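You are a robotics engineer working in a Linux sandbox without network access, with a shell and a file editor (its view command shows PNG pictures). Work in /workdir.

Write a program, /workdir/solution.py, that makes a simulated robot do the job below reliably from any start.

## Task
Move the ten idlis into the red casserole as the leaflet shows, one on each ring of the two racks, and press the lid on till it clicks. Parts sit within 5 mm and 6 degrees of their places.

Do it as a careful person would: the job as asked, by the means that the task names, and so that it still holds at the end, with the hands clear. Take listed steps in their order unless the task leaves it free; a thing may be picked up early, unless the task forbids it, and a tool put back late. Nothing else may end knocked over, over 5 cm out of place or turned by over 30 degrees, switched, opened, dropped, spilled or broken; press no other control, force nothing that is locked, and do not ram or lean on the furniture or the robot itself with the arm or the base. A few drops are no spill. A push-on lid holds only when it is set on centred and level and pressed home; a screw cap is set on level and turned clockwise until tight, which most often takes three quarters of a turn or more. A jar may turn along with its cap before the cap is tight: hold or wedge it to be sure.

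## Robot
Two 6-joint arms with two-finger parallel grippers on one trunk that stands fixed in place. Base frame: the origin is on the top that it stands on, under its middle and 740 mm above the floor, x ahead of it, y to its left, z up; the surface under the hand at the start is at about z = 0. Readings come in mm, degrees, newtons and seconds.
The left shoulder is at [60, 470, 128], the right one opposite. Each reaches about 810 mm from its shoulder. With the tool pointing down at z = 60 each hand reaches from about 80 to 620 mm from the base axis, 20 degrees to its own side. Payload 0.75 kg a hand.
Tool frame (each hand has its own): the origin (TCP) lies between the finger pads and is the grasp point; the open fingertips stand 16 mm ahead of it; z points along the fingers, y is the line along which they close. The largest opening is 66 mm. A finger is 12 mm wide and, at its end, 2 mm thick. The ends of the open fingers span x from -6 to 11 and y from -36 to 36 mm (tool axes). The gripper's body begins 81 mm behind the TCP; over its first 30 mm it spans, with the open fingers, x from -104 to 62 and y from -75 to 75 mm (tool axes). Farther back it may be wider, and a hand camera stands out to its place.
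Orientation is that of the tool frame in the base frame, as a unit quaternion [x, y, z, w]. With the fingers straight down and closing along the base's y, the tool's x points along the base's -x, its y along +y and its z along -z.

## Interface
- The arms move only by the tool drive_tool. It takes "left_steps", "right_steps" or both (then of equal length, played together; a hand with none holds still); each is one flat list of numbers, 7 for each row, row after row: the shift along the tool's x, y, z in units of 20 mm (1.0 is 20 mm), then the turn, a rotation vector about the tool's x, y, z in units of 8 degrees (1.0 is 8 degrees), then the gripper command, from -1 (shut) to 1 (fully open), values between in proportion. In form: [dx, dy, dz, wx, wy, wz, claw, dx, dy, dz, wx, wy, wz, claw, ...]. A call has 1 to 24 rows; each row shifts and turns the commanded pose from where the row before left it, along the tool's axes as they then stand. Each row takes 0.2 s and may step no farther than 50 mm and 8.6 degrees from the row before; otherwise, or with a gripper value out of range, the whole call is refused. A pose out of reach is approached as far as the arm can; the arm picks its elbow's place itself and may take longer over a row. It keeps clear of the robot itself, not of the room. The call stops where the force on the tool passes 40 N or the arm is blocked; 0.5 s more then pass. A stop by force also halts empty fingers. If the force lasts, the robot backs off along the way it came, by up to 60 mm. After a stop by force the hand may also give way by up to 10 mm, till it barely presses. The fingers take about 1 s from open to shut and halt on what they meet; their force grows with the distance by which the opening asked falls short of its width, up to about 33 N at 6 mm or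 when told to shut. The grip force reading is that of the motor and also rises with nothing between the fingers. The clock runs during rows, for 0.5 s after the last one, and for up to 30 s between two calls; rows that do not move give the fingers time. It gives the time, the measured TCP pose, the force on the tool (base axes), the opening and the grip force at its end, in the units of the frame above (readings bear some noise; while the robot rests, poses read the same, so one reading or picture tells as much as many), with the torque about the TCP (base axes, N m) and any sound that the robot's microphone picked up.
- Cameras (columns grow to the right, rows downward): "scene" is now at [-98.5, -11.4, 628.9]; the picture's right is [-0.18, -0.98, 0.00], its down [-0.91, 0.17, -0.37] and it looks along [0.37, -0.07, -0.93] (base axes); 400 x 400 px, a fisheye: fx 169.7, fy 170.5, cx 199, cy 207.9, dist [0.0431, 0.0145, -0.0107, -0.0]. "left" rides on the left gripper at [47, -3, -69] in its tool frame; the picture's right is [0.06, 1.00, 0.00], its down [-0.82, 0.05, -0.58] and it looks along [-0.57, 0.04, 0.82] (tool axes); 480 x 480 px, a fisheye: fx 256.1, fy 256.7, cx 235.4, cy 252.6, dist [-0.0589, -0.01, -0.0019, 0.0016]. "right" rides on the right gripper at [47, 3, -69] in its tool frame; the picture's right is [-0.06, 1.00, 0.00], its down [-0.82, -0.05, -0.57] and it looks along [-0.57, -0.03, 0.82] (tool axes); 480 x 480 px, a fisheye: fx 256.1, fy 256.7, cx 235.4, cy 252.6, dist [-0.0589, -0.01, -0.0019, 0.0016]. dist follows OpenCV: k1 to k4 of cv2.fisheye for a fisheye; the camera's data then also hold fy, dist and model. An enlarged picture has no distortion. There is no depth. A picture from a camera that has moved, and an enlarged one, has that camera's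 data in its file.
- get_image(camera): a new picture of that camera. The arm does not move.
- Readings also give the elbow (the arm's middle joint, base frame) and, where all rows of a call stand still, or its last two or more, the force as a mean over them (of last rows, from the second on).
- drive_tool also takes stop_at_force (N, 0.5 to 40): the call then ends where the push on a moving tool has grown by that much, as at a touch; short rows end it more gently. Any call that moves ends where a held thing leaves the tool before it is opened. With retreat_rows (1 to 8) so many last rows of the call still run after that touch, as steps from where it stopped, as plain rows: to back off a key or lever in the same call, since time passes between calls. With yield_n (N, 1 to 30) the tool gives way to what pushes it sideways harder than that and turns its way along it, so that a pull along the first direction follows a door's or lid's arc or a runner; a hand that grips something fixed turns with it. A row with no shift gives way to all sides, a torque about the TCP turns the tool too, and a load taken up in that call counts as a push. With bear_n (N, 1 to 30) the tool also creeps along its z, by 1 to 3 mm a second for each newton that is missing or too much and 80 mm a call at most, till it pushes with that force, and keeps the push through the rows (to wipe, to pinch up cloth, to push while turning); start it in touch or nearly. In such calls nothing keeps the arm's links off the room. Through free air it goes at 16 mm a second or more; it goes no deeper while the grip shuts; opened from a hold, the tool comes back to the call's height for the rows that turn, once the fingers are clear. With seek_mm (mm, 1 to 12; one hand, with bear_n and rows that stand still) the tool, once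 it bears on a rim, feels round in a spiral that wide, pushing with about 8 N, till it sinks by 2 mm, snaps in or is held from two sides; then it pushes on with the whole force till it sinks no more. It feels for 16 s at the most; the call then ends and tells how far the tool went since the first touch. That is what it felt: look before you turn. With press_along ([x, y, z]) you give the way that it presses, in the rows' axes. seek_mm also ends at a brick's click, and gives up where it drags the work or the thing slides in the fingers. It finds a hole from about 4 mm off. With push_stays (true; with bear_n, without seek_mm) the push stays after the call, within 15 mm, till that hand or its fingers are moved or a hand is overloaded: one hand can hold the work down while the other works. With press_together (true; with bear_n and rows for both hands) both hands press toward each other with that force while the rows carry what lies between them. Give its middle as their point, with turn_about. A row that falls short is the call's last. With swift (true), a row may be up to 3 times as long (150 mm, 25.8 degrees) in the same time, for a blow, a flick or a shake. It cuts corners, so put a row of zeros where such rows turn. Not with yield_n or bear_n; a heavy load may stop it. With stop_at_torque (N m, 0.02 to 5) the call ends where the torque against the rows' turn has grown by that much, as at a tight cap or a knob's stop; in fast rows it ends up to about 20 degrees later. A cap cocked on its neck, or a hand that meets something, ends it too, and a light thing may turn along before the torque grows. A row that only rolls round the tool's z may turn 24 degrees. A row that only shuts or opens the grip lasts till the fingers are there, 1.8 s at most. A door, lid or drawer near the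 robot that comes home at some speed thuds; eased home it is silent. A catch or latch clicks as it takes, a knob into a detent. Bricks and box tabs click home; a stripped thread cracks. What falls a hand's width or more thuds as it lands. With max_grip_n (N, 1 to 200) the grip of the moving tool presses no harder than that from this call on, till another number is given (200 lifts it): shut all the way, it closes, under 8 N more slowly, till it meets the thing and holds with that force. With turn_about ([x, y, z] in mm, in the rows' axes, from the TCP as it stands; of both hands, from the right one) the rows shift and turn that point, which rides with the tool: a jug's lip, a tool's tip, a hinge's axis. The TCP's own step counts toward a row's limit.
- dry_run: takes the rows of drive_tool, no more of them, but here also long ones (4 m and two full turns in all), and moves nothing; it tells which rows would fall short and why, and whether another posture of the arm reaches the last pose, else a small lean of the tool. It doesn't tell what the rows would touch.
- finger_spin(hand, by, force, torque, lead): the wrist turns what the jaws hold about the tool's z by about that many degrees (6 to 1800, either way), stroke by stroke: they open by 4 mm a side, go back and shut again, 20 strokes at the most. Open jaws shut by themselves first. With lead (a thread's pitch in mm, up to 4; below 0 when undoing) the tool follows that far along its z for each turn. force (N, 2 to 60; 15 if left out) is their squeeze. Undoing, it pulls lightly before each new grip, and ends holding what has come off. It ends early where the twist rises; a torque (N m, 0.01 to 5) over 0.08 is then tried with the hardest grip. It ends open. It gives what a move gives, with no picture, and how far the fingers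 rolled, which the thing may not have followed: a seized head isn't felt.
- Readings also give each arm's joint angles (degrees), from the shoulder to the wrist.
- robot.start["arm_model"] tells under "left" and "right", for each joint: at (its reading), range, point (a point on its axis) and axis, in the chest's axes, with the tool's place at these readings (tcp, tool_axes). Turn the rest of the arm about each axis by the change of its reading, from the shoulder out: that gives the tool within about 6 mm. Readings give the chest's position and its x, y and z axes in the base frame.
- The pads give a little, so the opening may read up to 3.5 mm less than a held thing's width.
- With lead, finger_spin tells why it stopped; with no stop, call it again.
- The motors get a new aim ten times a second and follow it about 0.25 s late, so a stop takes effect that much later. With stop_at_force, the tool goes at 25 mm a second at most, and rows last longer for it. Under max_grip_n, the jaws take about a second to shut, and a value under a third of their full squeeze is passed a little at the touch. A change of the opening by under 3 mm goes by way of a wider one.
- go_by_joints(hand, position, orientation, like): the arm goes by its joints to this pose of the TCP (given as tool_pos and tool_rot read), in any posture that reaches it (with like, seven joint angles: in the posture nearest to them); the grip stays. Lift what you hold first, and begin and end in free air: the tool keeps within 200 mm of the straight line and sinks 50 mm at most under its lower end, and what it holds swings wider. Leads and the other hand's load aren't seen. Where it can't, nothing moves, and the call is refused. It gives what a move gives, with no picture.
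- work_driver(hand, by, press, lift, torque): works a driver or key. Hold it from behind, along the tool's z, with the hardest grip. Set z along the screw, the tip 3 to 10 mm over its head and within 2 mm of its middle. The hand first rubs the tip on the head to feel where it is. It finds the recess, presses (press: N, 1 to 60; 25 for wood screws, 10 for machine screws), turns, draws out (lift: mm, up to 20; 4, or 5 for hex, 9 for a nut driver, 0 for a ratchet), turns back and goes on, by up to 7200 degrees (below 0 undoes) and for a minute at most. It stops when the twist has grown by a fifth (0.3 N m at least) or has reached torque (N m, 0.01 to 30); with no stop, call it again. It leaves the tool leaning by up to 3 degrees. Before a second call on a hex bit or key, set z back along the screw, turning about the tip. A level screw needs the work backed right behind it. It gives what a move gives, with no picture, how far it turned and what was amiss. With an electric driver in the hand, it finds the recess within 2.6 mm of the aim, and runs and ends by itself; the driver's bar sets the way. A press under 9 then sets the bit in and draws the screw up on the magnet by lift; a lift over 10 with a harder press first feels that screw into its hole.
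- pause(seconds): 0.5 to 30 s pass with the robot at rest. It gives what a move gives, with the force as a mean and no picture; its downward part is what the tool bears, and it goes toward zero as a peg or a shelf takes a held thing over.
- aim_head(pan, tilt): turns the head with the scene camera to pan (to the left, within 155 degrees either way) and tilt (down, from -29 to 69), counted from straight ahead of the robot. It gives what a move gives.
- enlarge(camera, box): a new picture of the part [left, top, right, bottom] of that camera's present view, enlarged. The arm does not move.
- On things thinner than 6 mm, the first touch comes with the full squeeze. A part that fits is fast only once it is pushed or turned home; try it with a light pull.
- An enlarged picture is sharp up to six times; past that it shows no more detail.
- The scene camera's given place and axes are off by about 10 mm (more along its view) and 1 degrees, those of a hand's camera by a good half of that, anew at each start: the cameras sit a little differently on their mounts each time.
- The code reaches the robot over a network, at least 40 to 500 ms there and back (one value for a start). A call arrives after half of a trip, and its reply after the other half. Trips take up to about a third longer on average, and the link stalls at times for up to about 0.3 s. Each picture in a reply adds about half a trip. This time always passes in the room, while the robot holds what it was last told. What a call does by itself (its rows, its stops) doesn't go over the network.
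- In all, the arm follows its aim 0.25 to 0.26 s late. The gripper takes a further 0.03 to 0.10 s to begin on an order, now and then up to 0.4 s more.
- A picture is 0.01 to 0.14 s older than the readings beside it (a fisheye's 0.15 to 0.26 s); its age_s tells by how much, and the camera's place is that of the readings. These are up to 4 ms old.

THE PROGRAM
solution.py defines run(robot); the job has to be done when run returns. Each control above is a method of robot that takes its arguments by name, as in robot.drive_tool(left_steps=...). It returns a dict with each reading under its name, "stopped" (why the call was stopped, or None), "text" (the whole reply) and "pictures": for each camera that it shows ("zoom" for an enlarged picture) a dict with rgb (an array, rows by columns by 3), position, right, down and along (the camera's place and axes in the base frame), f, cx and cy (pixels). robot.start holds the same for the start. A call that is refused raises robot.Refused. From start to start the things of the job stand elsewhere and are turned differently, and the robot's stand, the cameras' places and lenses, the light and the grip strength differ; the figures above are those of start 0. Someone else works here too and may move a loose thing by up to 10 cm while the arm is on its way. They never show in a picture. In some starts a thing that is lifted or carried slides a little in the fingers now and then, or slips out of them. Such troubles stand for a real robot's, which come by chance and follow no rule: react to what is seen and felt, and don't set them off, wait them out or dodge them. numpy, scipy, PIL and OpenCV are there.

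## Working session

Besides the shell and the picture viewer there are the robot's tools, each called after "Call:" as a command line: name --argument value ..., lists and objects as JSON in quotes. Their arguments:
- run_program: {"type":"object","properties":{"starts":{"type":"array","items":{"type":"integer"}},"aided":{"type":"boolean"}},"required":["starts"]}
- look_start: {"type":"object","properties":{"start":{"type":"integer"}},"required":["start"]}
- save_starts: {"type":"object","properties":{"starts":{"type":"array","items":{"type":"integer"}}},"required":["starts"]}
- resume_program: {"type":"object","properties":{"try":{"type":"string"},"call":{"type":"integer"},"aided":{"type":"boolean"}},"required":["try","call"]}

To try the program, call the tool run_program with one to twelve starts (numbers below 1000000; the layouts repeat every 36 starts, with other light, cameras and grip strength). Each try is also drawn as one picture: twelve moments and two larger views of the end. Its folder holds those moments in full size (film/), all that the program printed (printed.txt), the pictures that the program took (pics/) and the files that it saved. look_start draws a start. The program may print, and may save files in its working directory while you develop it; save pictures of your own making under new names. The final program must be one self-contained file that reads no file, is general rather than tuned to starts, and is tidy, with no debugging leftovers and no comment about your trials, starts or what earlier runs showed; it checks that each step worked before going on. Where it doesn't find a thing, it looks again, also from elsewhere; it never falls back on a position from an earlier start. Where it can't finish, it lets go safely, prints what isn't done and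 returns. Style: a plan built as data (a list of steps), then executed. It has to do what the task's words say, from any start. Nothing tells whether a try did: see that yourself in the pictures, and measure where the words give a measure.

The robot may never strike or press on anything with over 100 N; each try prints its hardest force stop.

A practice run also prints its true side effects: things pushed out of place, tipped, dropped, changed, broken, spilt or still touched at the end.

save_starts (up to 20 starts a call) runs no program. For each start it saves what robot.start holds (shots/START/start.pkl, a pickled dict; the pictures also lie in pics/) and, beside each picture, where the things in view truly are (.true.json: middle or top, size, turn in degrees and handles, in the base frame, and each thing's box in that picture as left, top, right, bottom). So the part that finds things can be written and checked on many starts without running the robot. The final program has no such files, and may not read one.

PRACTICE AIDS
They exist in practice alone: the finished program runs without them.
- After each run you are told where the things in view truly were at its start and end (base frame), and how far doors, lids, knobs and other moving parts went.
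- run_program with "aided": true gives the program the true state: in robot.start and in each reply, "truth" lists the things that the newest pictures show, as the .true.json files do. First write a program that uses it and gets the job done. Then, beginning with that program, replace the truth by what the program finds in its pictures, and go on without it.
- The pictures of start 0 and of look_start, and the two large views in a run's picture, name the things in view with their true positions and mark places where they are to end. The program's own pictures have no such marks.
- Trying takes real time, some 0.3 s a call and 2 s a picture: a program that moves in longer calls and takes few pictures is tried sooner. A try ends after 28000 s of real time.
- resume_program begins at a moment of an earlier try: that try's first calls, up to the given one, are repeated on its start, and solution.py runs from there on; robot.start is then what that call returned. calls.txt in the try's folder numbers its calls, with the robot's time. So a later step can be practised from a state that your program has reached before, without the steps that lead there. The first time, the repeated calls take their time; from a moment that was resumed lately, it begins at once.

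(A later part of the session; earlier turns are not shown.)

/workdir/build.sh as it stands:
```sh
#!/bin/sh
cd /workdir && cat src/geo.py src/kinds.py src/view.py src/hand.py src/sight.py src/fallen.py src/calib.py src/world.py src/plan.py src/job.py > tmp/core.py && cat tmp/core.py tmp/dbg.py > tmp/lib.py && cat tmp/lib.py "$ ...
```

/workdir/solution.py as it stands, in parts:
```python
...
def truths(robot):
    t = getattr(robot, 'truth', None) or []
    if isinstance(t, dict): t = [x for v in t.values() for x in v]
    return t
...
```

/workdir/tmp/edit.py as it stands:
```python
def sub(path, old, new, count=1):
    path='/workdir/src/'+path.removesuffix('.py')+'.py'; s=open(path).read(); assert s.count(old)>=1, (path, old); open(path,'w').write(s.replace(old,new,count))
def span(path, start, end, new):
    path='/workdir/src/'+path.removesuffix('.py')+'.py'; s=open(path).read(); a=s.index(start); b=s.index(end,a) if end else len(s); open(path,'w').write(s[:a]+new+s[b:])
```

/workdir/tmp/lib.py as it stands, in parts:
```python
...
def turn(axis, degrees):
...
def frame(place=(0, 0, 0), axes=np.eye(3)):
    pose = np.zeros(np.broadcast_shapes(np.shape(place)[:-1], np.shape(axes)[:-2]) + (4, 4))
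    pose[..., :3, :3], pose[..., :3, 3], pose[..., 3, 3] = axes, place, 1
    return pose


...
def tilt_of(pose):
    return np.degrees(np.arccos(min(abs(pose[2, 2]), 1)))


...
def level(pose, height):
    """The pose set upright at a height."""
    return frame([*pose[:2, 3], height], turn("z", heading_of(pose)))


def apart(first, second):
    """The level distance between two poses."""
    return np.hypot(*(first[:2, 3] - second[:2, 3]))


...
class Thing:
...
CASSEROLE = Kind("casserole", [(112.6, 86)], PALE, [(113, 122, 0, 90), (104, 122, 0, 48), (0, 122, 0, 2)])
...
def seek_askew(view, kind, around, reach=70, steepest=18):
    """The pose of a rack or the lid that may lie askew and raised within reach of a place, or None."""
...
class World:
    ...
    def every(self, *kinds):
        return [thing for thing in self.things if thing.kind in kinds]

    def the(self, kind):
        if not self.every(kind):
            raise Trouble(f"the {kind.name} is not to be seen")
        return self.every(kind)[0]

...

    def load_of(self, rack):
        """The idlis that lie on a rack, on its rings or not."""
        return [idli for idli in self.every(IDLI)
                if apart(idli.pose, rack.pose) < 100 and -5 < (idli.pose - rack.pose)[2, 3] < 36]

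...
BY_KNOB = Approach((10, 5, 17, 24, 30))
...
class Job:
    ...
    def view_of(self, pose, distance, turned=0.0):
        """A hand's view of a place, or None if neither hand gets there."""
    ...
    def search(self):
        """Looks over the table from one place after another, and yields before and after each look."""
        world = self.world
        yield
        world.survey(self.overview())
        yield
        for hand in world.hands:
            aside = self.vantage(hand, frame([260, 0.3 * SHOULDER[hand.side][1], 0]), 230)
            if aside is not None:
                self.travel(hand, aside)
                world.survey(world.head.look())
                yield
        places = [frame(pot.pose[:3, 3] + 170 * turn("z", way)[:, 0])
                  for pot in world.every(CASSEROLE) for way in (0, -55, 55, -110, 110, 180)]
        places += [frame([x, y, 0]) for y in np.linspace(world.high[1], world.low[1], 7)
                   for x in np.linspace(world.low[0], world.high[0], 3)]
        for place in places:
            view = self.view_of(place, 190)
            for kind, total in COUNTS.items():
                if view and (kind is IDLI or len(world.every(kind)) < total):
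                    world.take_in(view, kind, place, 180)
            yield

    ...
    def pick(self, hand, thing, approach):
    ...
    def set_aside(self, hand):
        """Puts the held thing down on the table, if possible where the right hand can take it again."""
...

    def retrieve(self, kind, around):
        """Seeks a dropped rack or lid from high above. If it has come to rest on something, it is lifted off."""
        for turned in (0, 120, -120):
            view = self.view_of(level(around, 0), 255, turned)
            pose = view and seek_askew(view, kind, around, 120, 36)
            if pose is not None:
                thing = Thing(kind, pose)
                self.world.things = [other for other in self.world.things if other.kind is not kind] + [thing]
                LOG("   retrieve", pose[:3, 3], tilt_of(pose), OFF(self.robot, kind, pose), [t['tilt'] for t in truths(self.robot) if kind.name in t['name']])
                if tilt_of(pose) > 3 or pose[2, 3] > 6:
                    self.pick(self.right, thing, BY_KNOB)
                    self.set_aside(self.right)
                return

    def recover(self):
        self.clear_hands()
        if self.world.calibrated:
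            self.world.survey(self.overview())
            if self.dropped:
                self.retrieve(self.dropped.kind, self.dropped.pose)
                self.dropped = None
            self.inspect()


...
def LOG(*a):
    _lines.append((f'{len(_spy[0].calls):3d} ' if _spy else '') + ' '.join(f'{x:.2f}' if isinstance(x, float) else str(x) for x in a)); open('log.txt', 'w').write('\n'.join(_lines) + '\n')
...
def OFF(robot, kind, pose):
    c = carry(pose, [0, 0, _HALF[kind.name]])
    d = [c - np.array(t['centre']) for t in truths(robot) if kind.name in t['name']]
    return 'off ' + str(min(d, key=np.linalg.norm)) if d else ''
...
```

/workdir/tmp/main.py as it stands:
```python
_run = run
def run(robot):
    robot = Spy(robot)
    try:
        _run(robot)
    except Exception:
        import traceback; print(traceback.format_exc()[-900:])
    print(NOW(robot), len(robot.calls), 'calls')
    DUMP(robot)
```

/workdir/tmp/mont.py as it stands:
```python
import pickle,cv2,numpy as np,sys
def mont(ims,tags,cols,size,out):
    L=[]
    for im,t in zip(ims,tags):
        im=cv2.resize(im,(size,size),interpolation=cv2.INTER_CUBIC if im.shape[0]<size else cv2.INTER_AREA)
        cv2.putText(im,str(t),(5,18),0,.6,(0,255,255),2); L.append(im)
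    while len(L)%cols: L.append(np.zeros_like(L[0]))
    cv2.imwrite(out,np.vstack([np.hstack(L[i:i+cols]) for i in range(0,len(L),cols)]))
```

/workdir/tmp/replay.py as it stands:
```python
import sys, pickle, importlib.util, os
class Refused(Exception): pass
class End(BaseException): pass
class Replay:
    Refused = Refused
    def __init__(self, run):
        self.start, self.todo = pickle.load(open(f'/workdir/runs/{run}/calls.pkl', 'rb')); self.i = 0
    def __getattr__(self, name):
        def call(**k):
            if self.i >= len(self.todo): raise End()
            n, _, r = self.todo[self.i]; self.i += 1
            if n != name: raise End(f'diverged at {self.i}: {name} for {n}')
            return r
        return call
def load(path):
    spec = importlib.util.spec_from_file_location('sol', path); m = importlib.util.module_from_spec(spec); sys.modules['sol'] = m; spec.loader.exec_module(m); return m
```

```bash
cd /workdir; for s in 80 81 82 84 85; do echo == $s; grep "INJECT\|askew\|retrieve\|grasp\|hold\|TROUBLE\|SEATED" runs/027_start$s/log.txt | sed 's/np.float64//g' | cut -c1-140 | grep -v "not to be seen" | head -42; done
```

```text
== 80
 16 TROUBLE the casserole has been moved
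 64 grasp small rack right 14.80 9.83
 66 hold 14.80 [ 3.2 -0.1  7.3] off [-1.8 -1.1  0.4] ((0.5), [0])
 70 INJECT small rack [  0.4 -32.8 160. ]
 70 TROUBLE injected slip
 80    askew small rack [((0.97), (1.0)), ((0.97), (1.0)), ((0.97), (1.0))]
 80    retrieve [ 422.8 -221.4   89.4] 0.35 off [-0.2 -0.4 -1.1] [0]
 87 grasp small rack right 14.90 10.13
 89 hold 14.80 [ 3.7 -0.1  7.1] off [-0.8 -1.2  0. ] ((0.1), [0])
109 grasp small rack right 14.90 10.02
111 hold 14.90 [ 3.9 -0.1  6.2] off [-0.5 -0.5  0.4] ((0.1), [0])
115 INJECT small rack [-31.2   3.2 159.2]
115 TROUBLE injected slip
125    askew small rack [((0.98), (1.0)), ((0.98), (1.0)), ((0.98), (1.0))]
125    retrieve [ 326.2 -105.8   89.6] 0.10 off [ 0.2  0.2 -0.9] [0]
132 grasp small rack right 14.90 10.10
134 hold 14.90 [ 4.1 -0.1  4.8] off [-0.6 -1.2 -0.6] ((0.2), [0])
156 grasp small rack right 14.90 10.23
158 hold 14.90 [ 5.4 -0.1  8.6] off [-0.3 -0.5 -0.4] ((0.5), [0])
161 hold 14.90 [ 5.4 -0.1  8.6] off [-0.5 -1.2 -0.7] ((0.3), [0])
174 SEATED small rack [-0.9 -0.4 -0.1  0.  -0.1 69.4] True
183 grasp large rack right 14.90 9.83
185 hold 14.90 [ 3.  -0.1  6.7] off [-2.1 -0.9  0.3] ((0.3), [0])
189 INJECT large rack [  -3.1 -119.2  157. ]
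189 TROUBLE injected slip
199    askew large rack [((1.0), (1.0))]
199    retrieve [ 412.2 -308.    49. ] 27.13 off [-0.2 -1.  -0.3] [27]
207 grasp large rack right 15.30 36.92
209 hold 15.30 [ 4.7 -0.1  6.6] off [-0.5 -1.8 -0.2] ((26.7), [27])
227 grasp large rack right 15.10 9.72
229 hold 15.10 [ 3.3 -0.1  6.5] off [-2.3 -0.9  0.7] ((0.6), [0])
233 INJECT large rack [ -1.4   3.6 161.7]
233 TROUBLE injected slip
243    askew large rack [((1.0), (1.0)), ((1.0), (1.0)), ((1.0), (1.0))]
243    retrieve [ 443.4 -183.9   89.7] 0.34 off [ 0.4  0.1 -0.8] [0]
250 grasp large rack right 14.70 10.19
252 hold 14.70 [ 3.7 -0.1  7. ] off [-0.9 -1.9  0.1] ((0.4), [0])
270 grasp large rack right 15.30 9.95
272 hold 15.30 [ 4.5 -0.1  7.2] off [-1.4 -1.3  0.4] ((0.1), [0])
275 hold 15.30 [ 4.6 -0.1  7.2] off [-0.  -1.6 -0.1] ((0.6), [1])
284 SEATED large rack [-0.4 -0.1 -0.1  0.1 -0.1 72.4] True
293 grasp lid right 40.60 9.99
== 81
 47 grasp small rack right 14.60 9.88
 49 hold 14.60 [4.2 0.  6.2] off [-6.   0.4 -0.3] ((0.4), [0])
 53 INJECT small rack [ -1.    2.8 160.3]
 53 TROUBLE injected slip
 63    askew small rack [((1.0), (1.0)), ((1.0), (1.0)), ((1.0), (1.0))]
 63    retrieve [ 270.7 -154.9   89.4] 0.39 off [-5.3  0.  -1.1] [0]
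 71 grasp small rack right 15.10 10.11
 73 hold 15.10 [3.3 0.1 6.2] off [-6.4  0.2 -0.1] ((0.4), [0])
 93 grasp small rack right 14.60 9.91
 95 hold 14.60 [4.6 0.  5.3] off [-6.1  1.2 -0.2] ((0.4), [0])
 99 INJECT small rack [  2.1   3.8 157.9]
 99 TROUBLE injected slip
109    askew small rack [((1.0), (1.0)), ((1.0), (1.0)), ((1.0), (1.0))]
109    retrieve [234.4 -93.5  10.1] 0.26 off [-5.6  0.5 -0.4] [0]
117 grasp small rack right 15.10 10.14
119 hold 15.10 [3.1 0.  7.2] off [-5.8 -0.2 -0.4] ((0.5), [0])
134    askew small rack [((0.97), (1.0)), ((0.97), (1.0)), ((0.97), (1.0))]
146 grasp small rack right 14.80 9.83
148 hold 14.80 [3.3 0.1 7.1] off [-6.6  0.5 -1.1] ((0.4), [0])
151 hold 14.80 [3.3 0.1 7.1] off [-5.3 -0.1  0.1] ((0.1), [0])
160 SEATED small rack [ 0.1 -0.3 -0.2  0.2 -0.  72.1] True
169 grasp large rack right 14.40 9.82
171 hold 14.40 [2.8 0.1 5.8] off [-6.2  1.9 -0.1] ((0.4), [0])
175 INJECT large rack [ 120.4 -111.   145.9]
175 TROUBLE injected slip
185    askew large rack [((1.0), (1.0)), ((1.0), (1.0)), ((1.0), (1.0))]
185    retrieve [ 389.9 -272.3   -0.8] 0.13 off [-7.2  0.7 -1.3] [0]
198 grasp large rack right 14.70 10.05
200 hold 14.70 [3.9 0.  6. ] off [-6.8  0.4 -0.2] ((0.1), [0])
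204 INJECT large rack [138.2 -75.3 144.2]
204 TROUBLE injected slip
214    askew large rack [((1.0), (1.0)), ((1.0), (1.0)), ((1.0), (1.0))]
214    retrieve [ 431.2 -221.5   -1. ] 0.18 off [-5.9  0.5 -1.5] [0]
227 grasp large rack right 14.50 9.81
229 hold 14.50 [3.3 0.1 6.4] off [-6.1  0.8 -0.5] ((0.3), [0])
232 hold 14.50 [3.3 0.1 6.4] off [-6.6 -0.4  0.2] ((0.3), [0])
241 SEATED large rack [ 0.5  0.4 -0.1  0.2 -0.1 71.7] True
250 grasp lid right 40.30 10.08
252 hold 40.30 [3.9 0.4 7.8] off [-5.   1.2  0.4] ((0.2), [0])
256 INJECT lid [ 71.8 -67.8 192.4]
256 TROUBLE injected slip
266    askew lid [((0.96), (1.0)), ((0.96), (1.0)), ((0.96), (1.0))]
== 82
 50 grasp small rack right 15.20 9.95
 52 hold 15.20 [3.8 0.1 7.4] off [4.5 3.1 0.2] ((0.5), [0])
 56 INJECT small rack [ -3.1 -61.2 157. ]
 56 TROUBLE injected slip
 66    askew small rack []
 68    askew small rack []
 71    askew small rack []
 73    askew small rack []
158    askew small rack []
243    askew small rack []
328    askew small rack []
413    askew small rack []
498    askew small rack []
== 84
 47 grasp small rack right 14.50 10.08
 49 hold 14.50 [ 3.6 -0.2  6.9] off [-0.7 -1.  -0.1] ((0.3), [0])
 53 INJECT small rack [ -22.2 -121.3  154.1]
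 53 TROUBLE injected slip
 63    askew small rack [((1.0), (0.99)), ((1.0), (0.99)), ((1.0), (0.99))]
 63    retrieve [ 350.9 -326.8   51. ] 31.21 off [ 0.2 -1.4 -0.8] [31]
 71 grasp small rack right 15.00 40.97
 73 hold 15.00 [ 2.5 -0.2  6.6] off [-0.4 -0.  -1.4] ((30.9), [31])
 93 grasp small rack right 14.80 10.00
 95 hold 14.80 [ 4.  -0.2  7. ] off [-0.8 -0.9 -0.6] ((0.4), [0])
 99 INJECT small rack [ 16.9 -62.7 157.2]
 99 TROUBLE injected slip
109    askew small rack []
111    askew small rack []
114    askew small rack []
116    askew small rack []
205    askew small rack []
292    askew small rack []
368    askew small rack [((0.86), (1.0))]
376 grasp small rack right 15.00 43.34
378 hold 15.00 [ 4.7 -0.2  6.9] off [-0.2  0.1 -1.7] ((33.1), [33])
382 hold 15.00 [ 4.8 -0.2  6.9] off [ 0.2 -1.7  0.4] ((0.2), [1])
390 SEATED small rack [  0.5  -0.7   0.1   0.1   0.2 -71.9] True
400 grasp large rack right 14.90 9.32
402 hold 14.90 [ 1.1 -0.1  4.6] off [-0.4  0.2 -1.6] ((0.6), [0])
406 INJECT large rack [ 29.6 -56.9 153.9]
406 TROUBLE injected slip
416    askew large rack []
418    askew large rack []
421    askew large rack []
423    askew large rack []
509    askew large rack []
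595    askew large rack []
684    askew large rack []
770    askew large rack []
859    askew large rack []
== 85
 49 grasp small rack right 15.20 9.92
 51 hold 15.20 [ 3.2 -0.   7.4] off [ 6.4  3.5 -0.5] ((0.2), [0])
 55 INJECT small rack [-34.7 -51.7 153.9]
 55 TROUBLE injected slip
 65    askew small rack []
 67    askew small rack []
 70    askew small rack []
 72    askew small rack []
161    askew small rack []
250    askew small rack []
339    askew small rack []
428    askew small rack []
517    askew small rack []
```

```bash
cd /workdir/tmp; cat > ask_data.py <<'EOF'
# the views given to seek_askew by retrieve, from replays
from replay import *
import numpy as np
for run in sys.argv[1:]:
    out=[]
    S=load(f'/workdir/runs/{run}/solution.py'); os.chdir('/tmp'); r=Replay(run)
    last=max(int(l.split()[0]) for l in open(f'/workdir/runs/{run}/log.txt') if 'INJECT' in l); r.todo=r.todo[:last+25]
    seek=S.seek_askew
    def spy(v,kind,around,*a):
        t=[x for x in S.truths(S._spy[0]) if kind.name in x['name']]
        if a and t: out.append(dict(run=run,call=r.i,what=kind.name,truth=t[0],around=around,view=dict(rgb=v.rgb.astype(np.float16),clear=v.clear>0,pose=v.pose,focal=v.focal,middle=v.middle,lens=v.lens)))
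        return seek(v,kind,around,*a)
    S.seek_askew=spy; S.DUMP=lambda r:None
    try: S.run(r)
    except End as e: print(run,e,r.i,len(out))
    pickle.dump(out,open('/workdir/tmp/askew2_%s.pkl'%run,'wb'))
EOF
(python ask_data.py 027_start82 027_start85 027_start80 > a1.txt 2>&1 &  python ask_data.py 027_start84 027_start81 > a2.txt 2>&1; wait); grep -v While a1.txt a2.txt; python - <<'EOF'
import pickle,glob,numpy as np
from mont import *
D=[d for f in sorted(glob.glob('/workdir/tmp/askew2_*.pkl')) for d in pickle.load(open(f,'rb'))]
L=[d for d in D if d['run'][-2:] in ('82','84','85')]
print([(d['run'][-2:],d['truth']['tilt'],(np.array(d['truth']['centre'])-d['around'][:3,3]).round()[:2].tolist()) for d in L])
mont([np.ascontiguousarray(np.uint8(np.clip(d['view']['rgb'],0,255))[...,::-1]) for d in L[:12]],[f"{d['run'][-2:]} {d['call']}" for d in L[:12]],4,380,'/workdir/tmp/a.png')
EOF
```

```text
a1.txt:027_start82  81 3
a1.txt:027_start85  80 3
a1.txt:027_start80  367 6
a2.txt:027_start84  431 7
a2.txt:027_start81  323 6
[('82', 33, [-31.0, -124.0]), ('82', 33, [-31.0, -124.0]), ('82', 33, [-31.0, -124.0]), ('84', 31, [-23.0, -65.0]), ('84', 33, [7.0, -119.0]), ('84', 33, [7.0, -119.0]), ('84', 33, [7.0, -119.0]), ('84', 25, [57.0, -151.0]), ('84', 25, [57.0, -151.0]), ('84', 25, [57.0, -151.0]), ('85', 30, [-86.0, -106.0]), ('85', 30, [-86.0, -106.0]), ('85', 30, [-86.0, -106.0])]
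```

View /workdir/tmp/a.png

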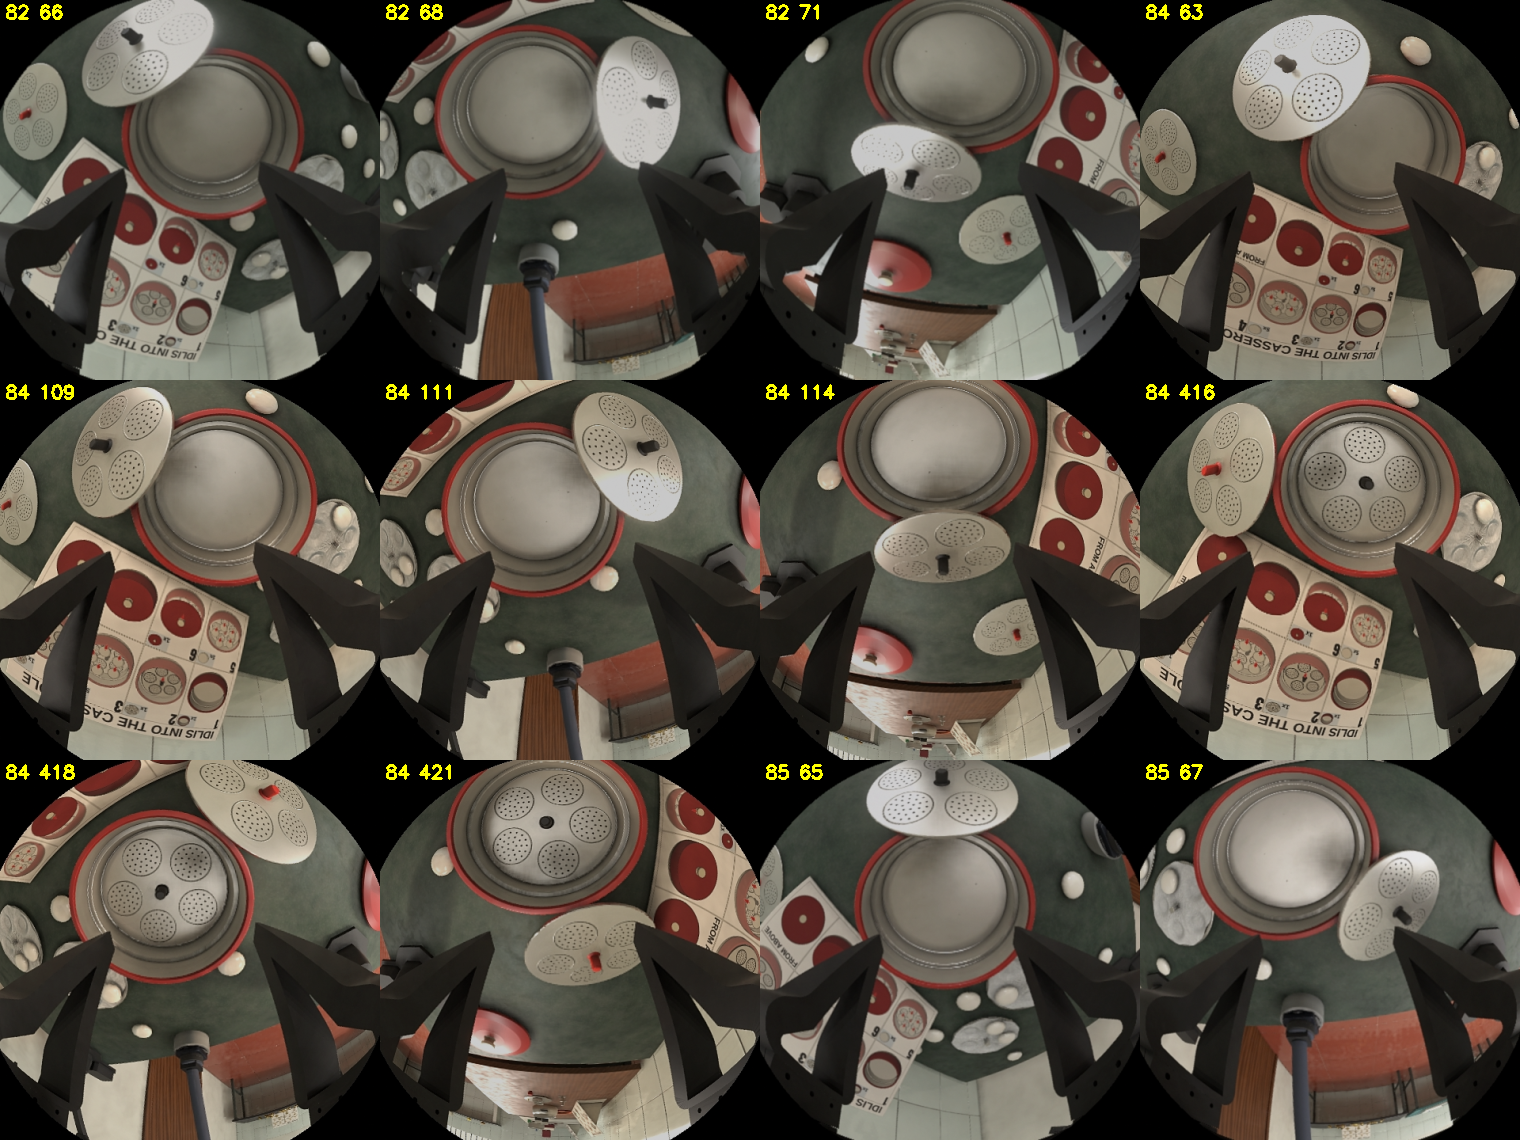

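```bash
cd /workdir/tmp; python - <<'EOF'
from edit import *
span('job','    def retrieve(','    def recover(self):','''    def retrieve(self, kind, around):
        """Seeks a dropped rack or lid from high above. If it has come to rest on something, it is lifted off."""
        world = self.world
        for place in (level(around, 0), *sorted(world.round_casserole(190), key=lambda place: apart(place, around))):
            view = self.view_of(place, 255)
            pose = view and seek_askew(view, kind, place, 120, 36)
            if pose is not None:
                world.things = [thing for thing in world.things if thing.kind is not kind] + [Thing(kind, pose)]
                LOG("   retrieve", pose[:3, 3], tilt_of(pose), OFF(self.robot, kind, pose), [t['tilt'] for t in truths(self.robot) if kind.name in t['name']])
                if tilt_of(pose) > 3 or pose[2, 3] > 6:
                    self.pick(self.right, world.the(kind), BY_KNOB)
                    self.set_aside(self.right)
                return

''')
sub('job','''        places = [frame(pot.pose[:3, 3] + 170 * turn("z", way)[:, 0])
                  for pot in world.every(CASSEROLE) for way in (0, -55, 55, -110, 110, 180)]
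        places += [frame([x, y, 0]) for y in np.linspace(world.high[1], world.low[1], 7)
                   for x in np.linspace(world.low[0], world.high[0], 3)]
        for place in places:
''','''        grid = [frame([x, y, 0]) for y in np.linspace(world.high[1], world.low[1], 7)
                for x in np.linspace(world.low[0], world.high[0], 3)]
        for place in world.round_casserole(170) + grid:
''')
sub('world','''    def load_of(self, rack):''','''    def round_casserole(self, radius):
        return [frame(pot.pose[:3, 3] + radius * turn("z", way)[:, 0])
                for pot in self.every(CASSEROLE) for way in (0, -55, 55, -110, 110, 180)]

    def load_of(self, rack):''')
EOF
cd ..; ./build.sh tmp/main.py; tail -12 runs/027_start83/log.txt | cut -c1-150; ls runs/027_start83/film; python - <<'EOF'
import cv2,glob
fs=sorted(glob.glob('/workdir/runs/027_start83/film/*'))
print(fs[-3:]); im=cv2.imread(fs[-2]); print(im.shape)
EOF
```

```text
 89    saw casserole 0.81 1.00 [ 354.2 -149.3   -0. ] off [ 4.1  0.9 -0. ]
 89 TROUBLE the right hand has no room to take the small rack
 95 survey {'casserole': 1, 'lid': 1, 'small rack': 1, 'large rack': 1, 'steamer plate': 2, 'idli': 9} 9 0
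 97    saw casserole 0.82 1.00 [ 354.2 -149.     0.2] off [4.1 1.1 0. ]
 97 STEP set the small rack on the casserole's floor t=162
 99    saw casserole 0.79 1.00 [ 354.  -149.2   -0.3] off [ 3.9  1.  -0.1]
 99 TROUBLE the right hand has no room to take the small rack
105 survey {'casserole': 1, 'lid': 1, 'small rack': 1, 'large rack': 1, 'steamer plate': 2, 'idli': 9} 9 0
107    saw casserole 0.79 1.00 [ 354.  -149.1   -0.1] off [ 4.  1. -0.]
107 STEP set the small rack on the casserole's floor t=177
109    saw casserole 0.81 1.00 [ 354.  -149.2   -0. ] off [ 3.9  1.  -0. ]
109 TROUBLE the right hand has no room to take the small rack
00_0s.png
01_6s.png
02_22s.png
03_38s.png
04_53s.png
05_74s.png
06_92s.png
07_109s.png
08_125s.png
09_140s.png
10_167s.png
11_186s.png
['/workdir/runs/027_start83/film/09_140s.png', '/workdir/runs/027_start83/film/10_167s.png', '/workdir/runs/027_start83/film/11_186s.png']
(400, 640, 3)
```

View /workdir/runs/027_start83/film.png

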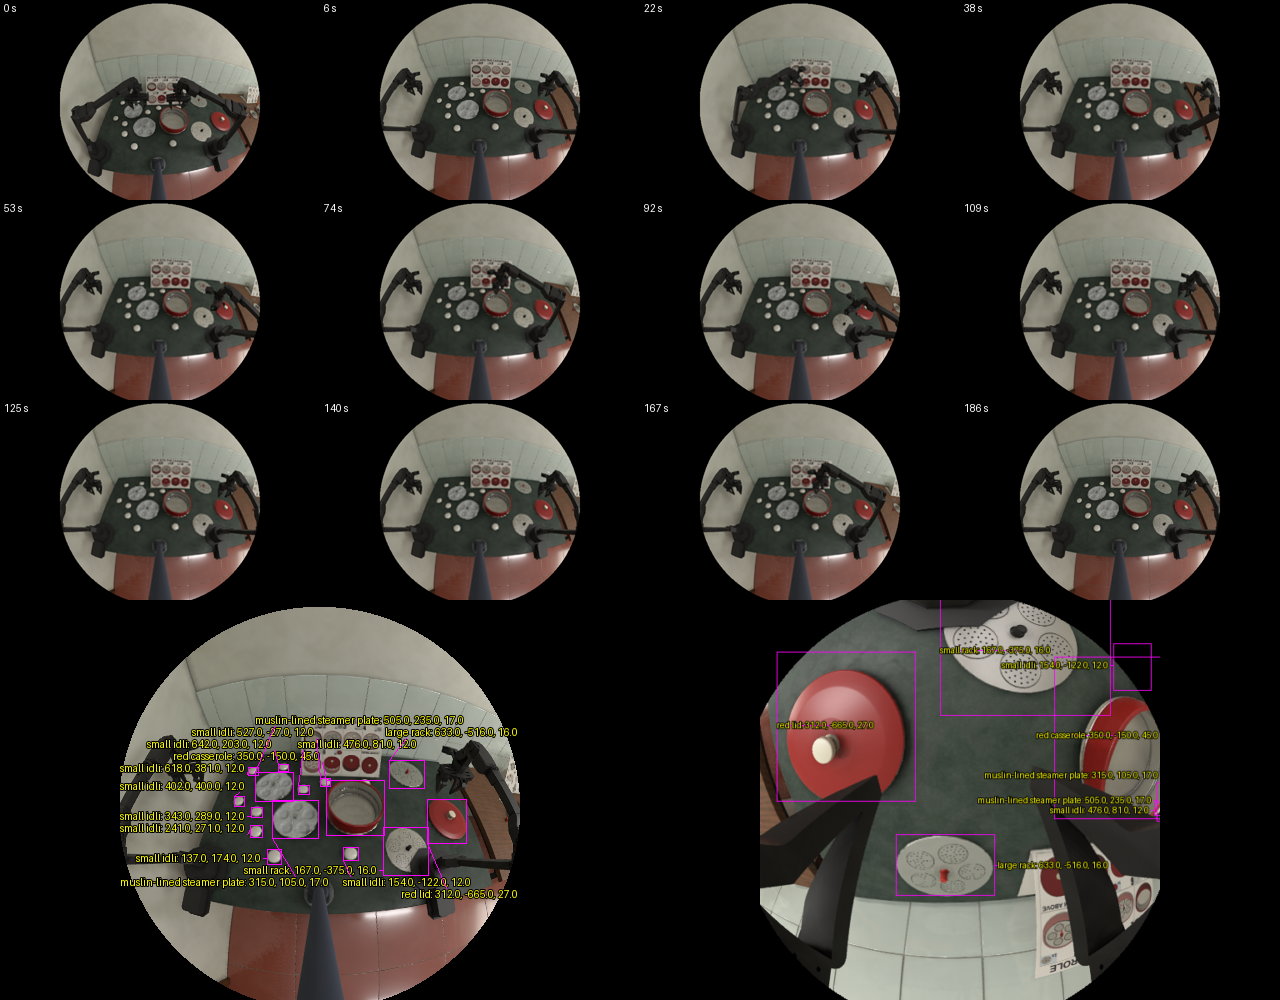

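```bash
cd /workdir; grep -n "ROBOT_SOLIDS =" -A1 old/*/plan.py tmp/lib01*.py tmp/lib02*.py | cut -c1-220; grep -n "spans >" old/*/plan.py tmp/lib01*.py | cut -c1-200; cd tmp; python - <<'EOF'
import pickle,numpy as np,cv2
from mont import *
s,c=pickle.load(open('/workdir/runs/027_start83/calls.pkl','rb'))
print({k:[ (j['range']) for j in v['joints']] if 'joints' in v else list(v) for k,v in s['arm_model'].items() if k=='right'})
P=[(i,k,p) for i,(n,_,r) in enumerate(c,1) for k,p in (r.get('pictures') or {}).items()]
print([(i,k,np.round(p['position']).tolist()) for i,k,p in P if k=='right'][:14])
L=[p for p in P if p[1]=='right' and np.hypot(p[2]['position'][0]-60,p[2]['position'][1]+470)<330][:4]+[p for p in P if p[1]=='zoom'][8:10]
mont([np.ascontiguousarray(np.uint8(p['rgb'])[...,::-1]) for _,_,p in L],[f'{i} {k}' for i,k,_ in L],3,480,'/workdir/tmp/a.png')
EOF
```

```text
old/src_017/plan.py:15:ROBOT_SOLIDS = [(0, 0, 0, 52, 0, 700)] + [(x, y, 0, radius, 0, top) for x, y, _ in SHOULDER.values()
old/src_017/plan.py-16-                                          for radius, top in ((105, 25), (55, 190))]
--
old/src_018/plan.py:15:ROBOT_SOLIDS = [(0, 0, 0, 52, 0, 700)] + [(x, y, 0, radius, 0, top) for x, y, _ in SHOULDER.values()
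old/src_018/plan.py-16-                                          for radius, top in ((105, 25), (55, 190))]
--
old/src_020/plan.py:15:ROBOT_SOLIDS = [(0, 0, 0, 52, 0, 700)] + [(x, y, 0, radius, 0, top) for x, y, _ in SHOULDER.values()
old/src_020/plan.py-16-                                          for radius, top in ((105, 25), (55, 190))]
--
old/src_024/plan.py:15:ROBOT_SOLIDS = [(0, 0, 0, 52, 0, 700)] + [(x, y, 0, 103, 0, 200) for x, y, _ in SHOULDER.values()]
old/src_024/plan.py-16-JOINT_LOW, JOINT_HIGH = np.array([-122, -100, 32, -152, 12, -174]), np.array([122, 69, 170, 152, 125, 174])
--
tmp/lib018.py:1067:ROBOT_SOLIDS = [(0, 0, 0, 52, 0, 700)] + [(x, y, 0, radius, 0, top) for x, y, _ in SHOULDER.values()
tmp/lib018.py-1068-                                          for radius, top in ((105, 25), (55, 190))]
--
tmp/lib019.py:1109:ROBOT_SOLIDS = [(0, 0, 0, 52, 0, 700)] + [(x, y, 0, radius, 0, top) for x, y, _ in SHOULDER.values()
tmp/lib019.py-1110-                                          for radius, top in ((105, 25), (55, 190))]
--
tmp/lib020.py:1115:ROBOT_SOLIDS = [(0, 0, 0, 52, 0, 700)] + [(x, y, 0, radius, 0, top) for x, y, _ in SHOULDER.values()
tmp/lib020.py-1116-                                          for radius, top in ((105, 25), (55, 190))]
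--
tmp/lib022.py:1138:ROBOT_SOLIDS = [(0, 0, 0, 52, 0, 700)] + [(x, y, 0, 103, 0, 200) for x, y, _ in SHOULDER.values()]
tmp/lib022.py-1139-JOINT_LOW, JOINT_HIGH = np.array([-122, -100, 32, -152, 12, -174]), np.array([122, 69, 170, 152, 125, 174])
--
tmp/lib023.py:1139:ROBOT_SOLIDS = [(0, 0, 0, 52, 0, 700)] + [(x, y, 0, 103, 0, 200) for x, y, _ in SHOULDER.values()]
tmp/lib023.py-1140-JOINT_LOW, JOINT_HIGH = np.array([-122, -100, 32, -152, 12, -174]), np.array([122, 69, 170, 152, 125, 174])
old/src_017/plan.py:23:    return ((joints > JOINT_LOW) & (joints < JOINT_HIGH)).all(axis=-1) & (spans > 150)
old/src_018/plan.py:24:    return ((joints > JOINT_LOW + spare) & (joints < JOINT_HIGH - spare)).all(axis=-1) & (spans > 150)
old/src_020/plan.py:24:    return ((joints > JOINT_LOW + spare) & (joints < JOINT_HIGH - spare)).all(axis=-1) & (spans > 150)
old/src_024/plan.py:23:    return ((joints > JOINT_LOW + spare) & (joints < JOINT_HIGH - spare)).all(axis=-1) & (spans > 150)
tmp/lib018.py:1076:    return ((joints > JOINT_LOW + spare) & (joints < JOINT_HIGH - spare)).all(axis=-1) & (spans > 150)
tmp/lib019.py:1118:    return ((joints > JOINT_LOW + spare) & (joints < JOINT_HIGH - spare)).all(axis=-1) & (spans > 150)
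{'right': ['at', 'range', 'point', 'axis', 'slides', 'tcp', 'tool_axes']}
[(23, 'right', [277.0, -649.0, 270.0]), (25, 'right', [560.0, -513.0, 210.0]), (28, 'right', [268.0, -319.0, 181.0]), (31, 'right', [205.0, -426.0, 239.0]), (33, 'right', [320.0, -177.0, 298.0]), (40, 'right', [331.0, -176.0, 265.0]), (44, 'right', [186.0, -411.0, 150.0]), (46, 'right', [187.0, -413.0, 115.0]), (49, 'right', [185.0, -412.0, 148.0]), (57, 'right', [331.0, -176.0, 264.0]), (59, 'right', [331.0, -176.0, 268.0]), (67, 'right', [330.0, -176.0, 264.0]), (69, 'right', [331.0, -176.0, 266.0]), (77, 'right', [331.0, -177.0, 265.0])]
```

View /workdir/tmp/a.png

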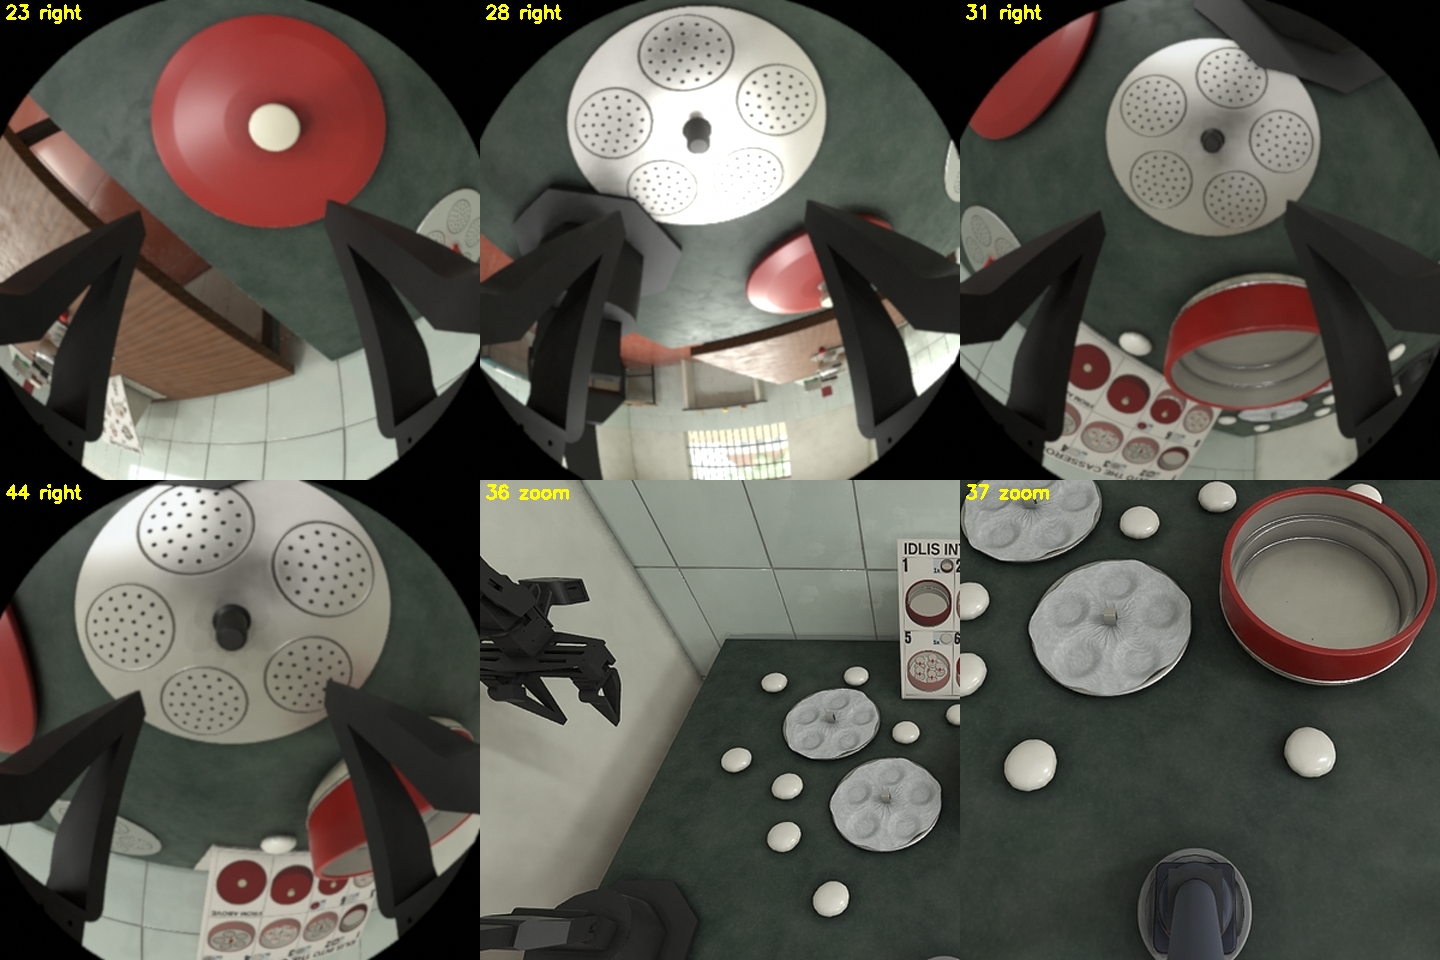

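```bash
cd /workdir; wc -l src/*.py; cat src/plan.py
```

```text
   69 src/calib.py
   71 src/fallen.py
  155 src/geo.py
  182 src/hand.py
  503 src/job.py
   53 src/kinds.py
  116 src/plan.py
  166 src/sight.py
  253 src/view.py
  268 src/world.py
 1836 total


# ---------------------------------------------------------------- keeping clear

def box_points(xs, ys, zs):
    grid = [np.linspace(low, high, 2 + int((high - low) / 22)) for low, high in (xs, ys, zs)]
    points = np.stack(np.meshgrid(*grid), axis=-1).reshape(-1, 3)
    on_faces = np.isclose(points, [xs[0], ys[0], zs[0]]) | np.isclose(points, [xs[1], ys[1], zs[1]])
    return points[on_faces.sum(axis=1) >= 2]


GRIPPER_BODY = np.vstack([box_points((40, 64), (-12, 12), (-100, -58)), box_points((-30, 30), (-75, 75), (-111, -81)),
                          box_points((-104, -35), (-24, 24), (-140, -81)),
                          *[circle(45, z, 10) for z in (-140, -175, -210, -245)]])
ROBOT_SOLIDS = [(0, 0, 0, 52, 0, 700)] + [(x, y, 0, 103, 0, 200) for x, y, _ in SHOULDER.values()]
JOINT_LOW, JOINT_HIGH = np.array([-122, -100, 32, -152, 12, -174]), np.array([122, 69, 170, 152, 125, 174])
JOINT_SPARE = np.array([2, 1.5, 6, 3, 2, 4])  # kept free when a pose is chosen, as the hand never gets there exactly


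def within_reach(hand, poses, spare=0):
    joints = joints_for(hand.side, poses) - hand.errors[:6]
    spans = np.linalg.norm(poses[..., :2, 3] - SHOULDER[hand.side][:2], axis=-1)
    return ((joints > JOINT_LOW + spare) & (joints < JOINT_HIGH - spare)).all(axis=-1) & (spans > 150)


def gaps(world, poses, points, leave_out=None, within=60):
    """For each pose, how near the points that ride on it come to each obstacle; one column an obstacle."""
    x, y, z = np.moveaxis(np.float32(poses[:, :3, :3] @ points.T + poses[:, :3, 3:]), 1, 0)
    solids = ROBOT_SOLIDS + [(*thing.pose[:2, 3], inner, outer, thing.pose[2, 3] + bottom, thing.pose[2, 3] + top)
                             for thing in world.things if thing is not leave_out
                             for inner, outer, bottom, top in thing.kind.solids]
    found = [z.min(axis=1) + 6, world.high[0] + 62 - x.max(axis=1), world.high[1] + 110 - y.max(axis=1)]
    west, east, south, north, lowest = x.min(), x.max(), y.min(), y.max(), z.min()
    for middle_x, middle_y, inner, outer, bottom, top in np.float32(solids):
        if max(west - middle_x, middle_x - east, south - middle_y, middle_y - north, lowest - top + outer) > outer + within:
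            continue
        radius = np.hypot(x - middle_x, y - middle_y)
        aside = np.maximum(radius - outer, inner - radius) if inner else radius - outer
        above = np.maximum(z - top, bottom - z)
        outside = np.hypot(np.maximum(aside, 0), np.maximum(above, 0))
        found.append((outside + np.minimum(np.maximum(aside, above), 0)).min(axis=1))
    if world.leaflet is not None:
        x, y, z = np.moveaxis(abs(carry(np.linalg.inv(world.leaflet), np.dstack([x, y, z]))), 2, 0)
        slant = unit(np.array([LEAFLET_HEIGHT, LEAFLET_DEPTH / 2]))
        front, side = slant[0] * x + slant[1] * (z - LEAFLET_HEIGHT), y - LEAFLET_WIDTH / 2
        found.append(np.maximum(front, side).min(axis=1) - 4)
    return np.transpose(found)


def hand_points(opening):
    return np.vstack([GRIPPER_BODY, *finger_points(opening)])


def best_pose(world, hand, poses, costs, heights=(0,), leave_out=None, least_gap=1.5):
    """The cheapest and roomiest of the tool poses that the open hand can take at all these heights above it."""
    poses, costs = poses.reshape(-1, 4, 4), np.broadcast_to(costs, poses.shape[:-2]).ravel()
    stack = np.array([raised(poses, height) for height in heights])
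    reached = within_reach(hand, stack, JOINT_SPARE).all(axis=0)
    if not reached.any():
        return None
    room = gaps(world, stack[:, reached].reshape(-1, 4, 4), hand_points(FULL_OPENING), leave_out)
    room = room.reshape(len(heights), reached.sum(), -1).min(axis=0)
    stretch = np.maximum(55 - joints_for(hand.side, poses[reached])[:, 2], 0)
    costs = costs[reached] + stretch / 25 + 3 * np.exp((max(least_gap, 1.5) - room.clip(-9)) / 4).sum(axis=1)
    costs[room.min(axis=1) < least_gap] = np.inf
    return poses[reached][costs.argmin()] if np.isfinite(costs.min()) else None


def passes_over(world, poses, points):
    """Whether the points stay above anything that someone may have slid into their way."""
    x, y, z = np.moveaxis(poses[:, :3, :3] @ points.T + poses[:, :3, 3:], 1, 0)
    return z.min() > 60 and all((z[np.hypot(x - pot.pose[0, 3], y - pot.pose[1, 3]) < 235] > 105).all()
                                for pot in world.every(CASSEROLE))


def toward_shoulder(hand, pose, distances):
    return frame(np.outer(distances, np.r_[unit(SHOULDER[hand.side][:2] - pose[:2, 3]), 0])) @ pose


def way_up(hand, pose, height):
    """Waypoints straight up to a height. Where the arm is too short for that, it draws in for the last part."""
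    climb = frame(np.outer(np.linspace(0, max(height - pose[2, 3], 0), 12), [0, 0, 1])) @ pose
    reached = within_reach(hand, climb)
    if reached[-1] or height <= pose[2, 3]:
        return [climb[-1]]
    drawn = toward_shoulder(hand, climb[-1], np.arange(5, 100, 10))
    return [climb[max(reached.argmin() - 1, 0)], drawn[within_reach(hand, drawn).argmax()]]


def trace(hand, corners):
    return np.concatenate([corners[:1], *(sweep(hand.side, a, b, 20.0) for a, b in zip(corners, corners[1:]))])


def route(world, hand, target):
    """Waypoints of the lowest clear way for the hand and its load: up, and across to the target or above it."""
    start, points = hand.pose, hand_points(hand.width)
    if hand.held:
        points = np.vstack([points, carry(hand.hold, hand.held.kind.hull)])
    for margin, wary in ((20, apart(start, target) > 30), (20, False), (10, False), (4, False)):
        for height in range(40, 260, 15):
            up, down = way_up(hand, start, height), way_up(hand, target, height)[::-1]
            across = trace(hand, [up[-1], down[0]])
            if wary and not passes_over(world, across, points):
                continue
            detours = [detour for pose in across[[len(across) // 2, 0, -1]] for detour in
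                       (*toward_shoulder(hand, pose, (80, 190)), *(frame([[70, 0, 0], [-90, 0, 0]]) @ pose))]
            for via in ([], *([detour] for detour in detours)):
                corners = [*up, *via, *down]
                path = trace(hand, corners)
                if not within_reach(hand, path[1:]).all():
                    continue
                clear = gaps(world, path, points).min(axis=1)
                near_ends = [clear[i] - 1 + 0.2 * np.linalg.norm(path[:, :3, 3] - path[i, :3, 3], axis=1) for i in (0, -1)]
                if (clear >= np.clip(np.min(near_ends, axis=0), -3, margin)).all():
                    return corners if height > start[2, 3] else corners[1:]
    raise Trouble(f"the {hand.side} hand finds no clear way")
```

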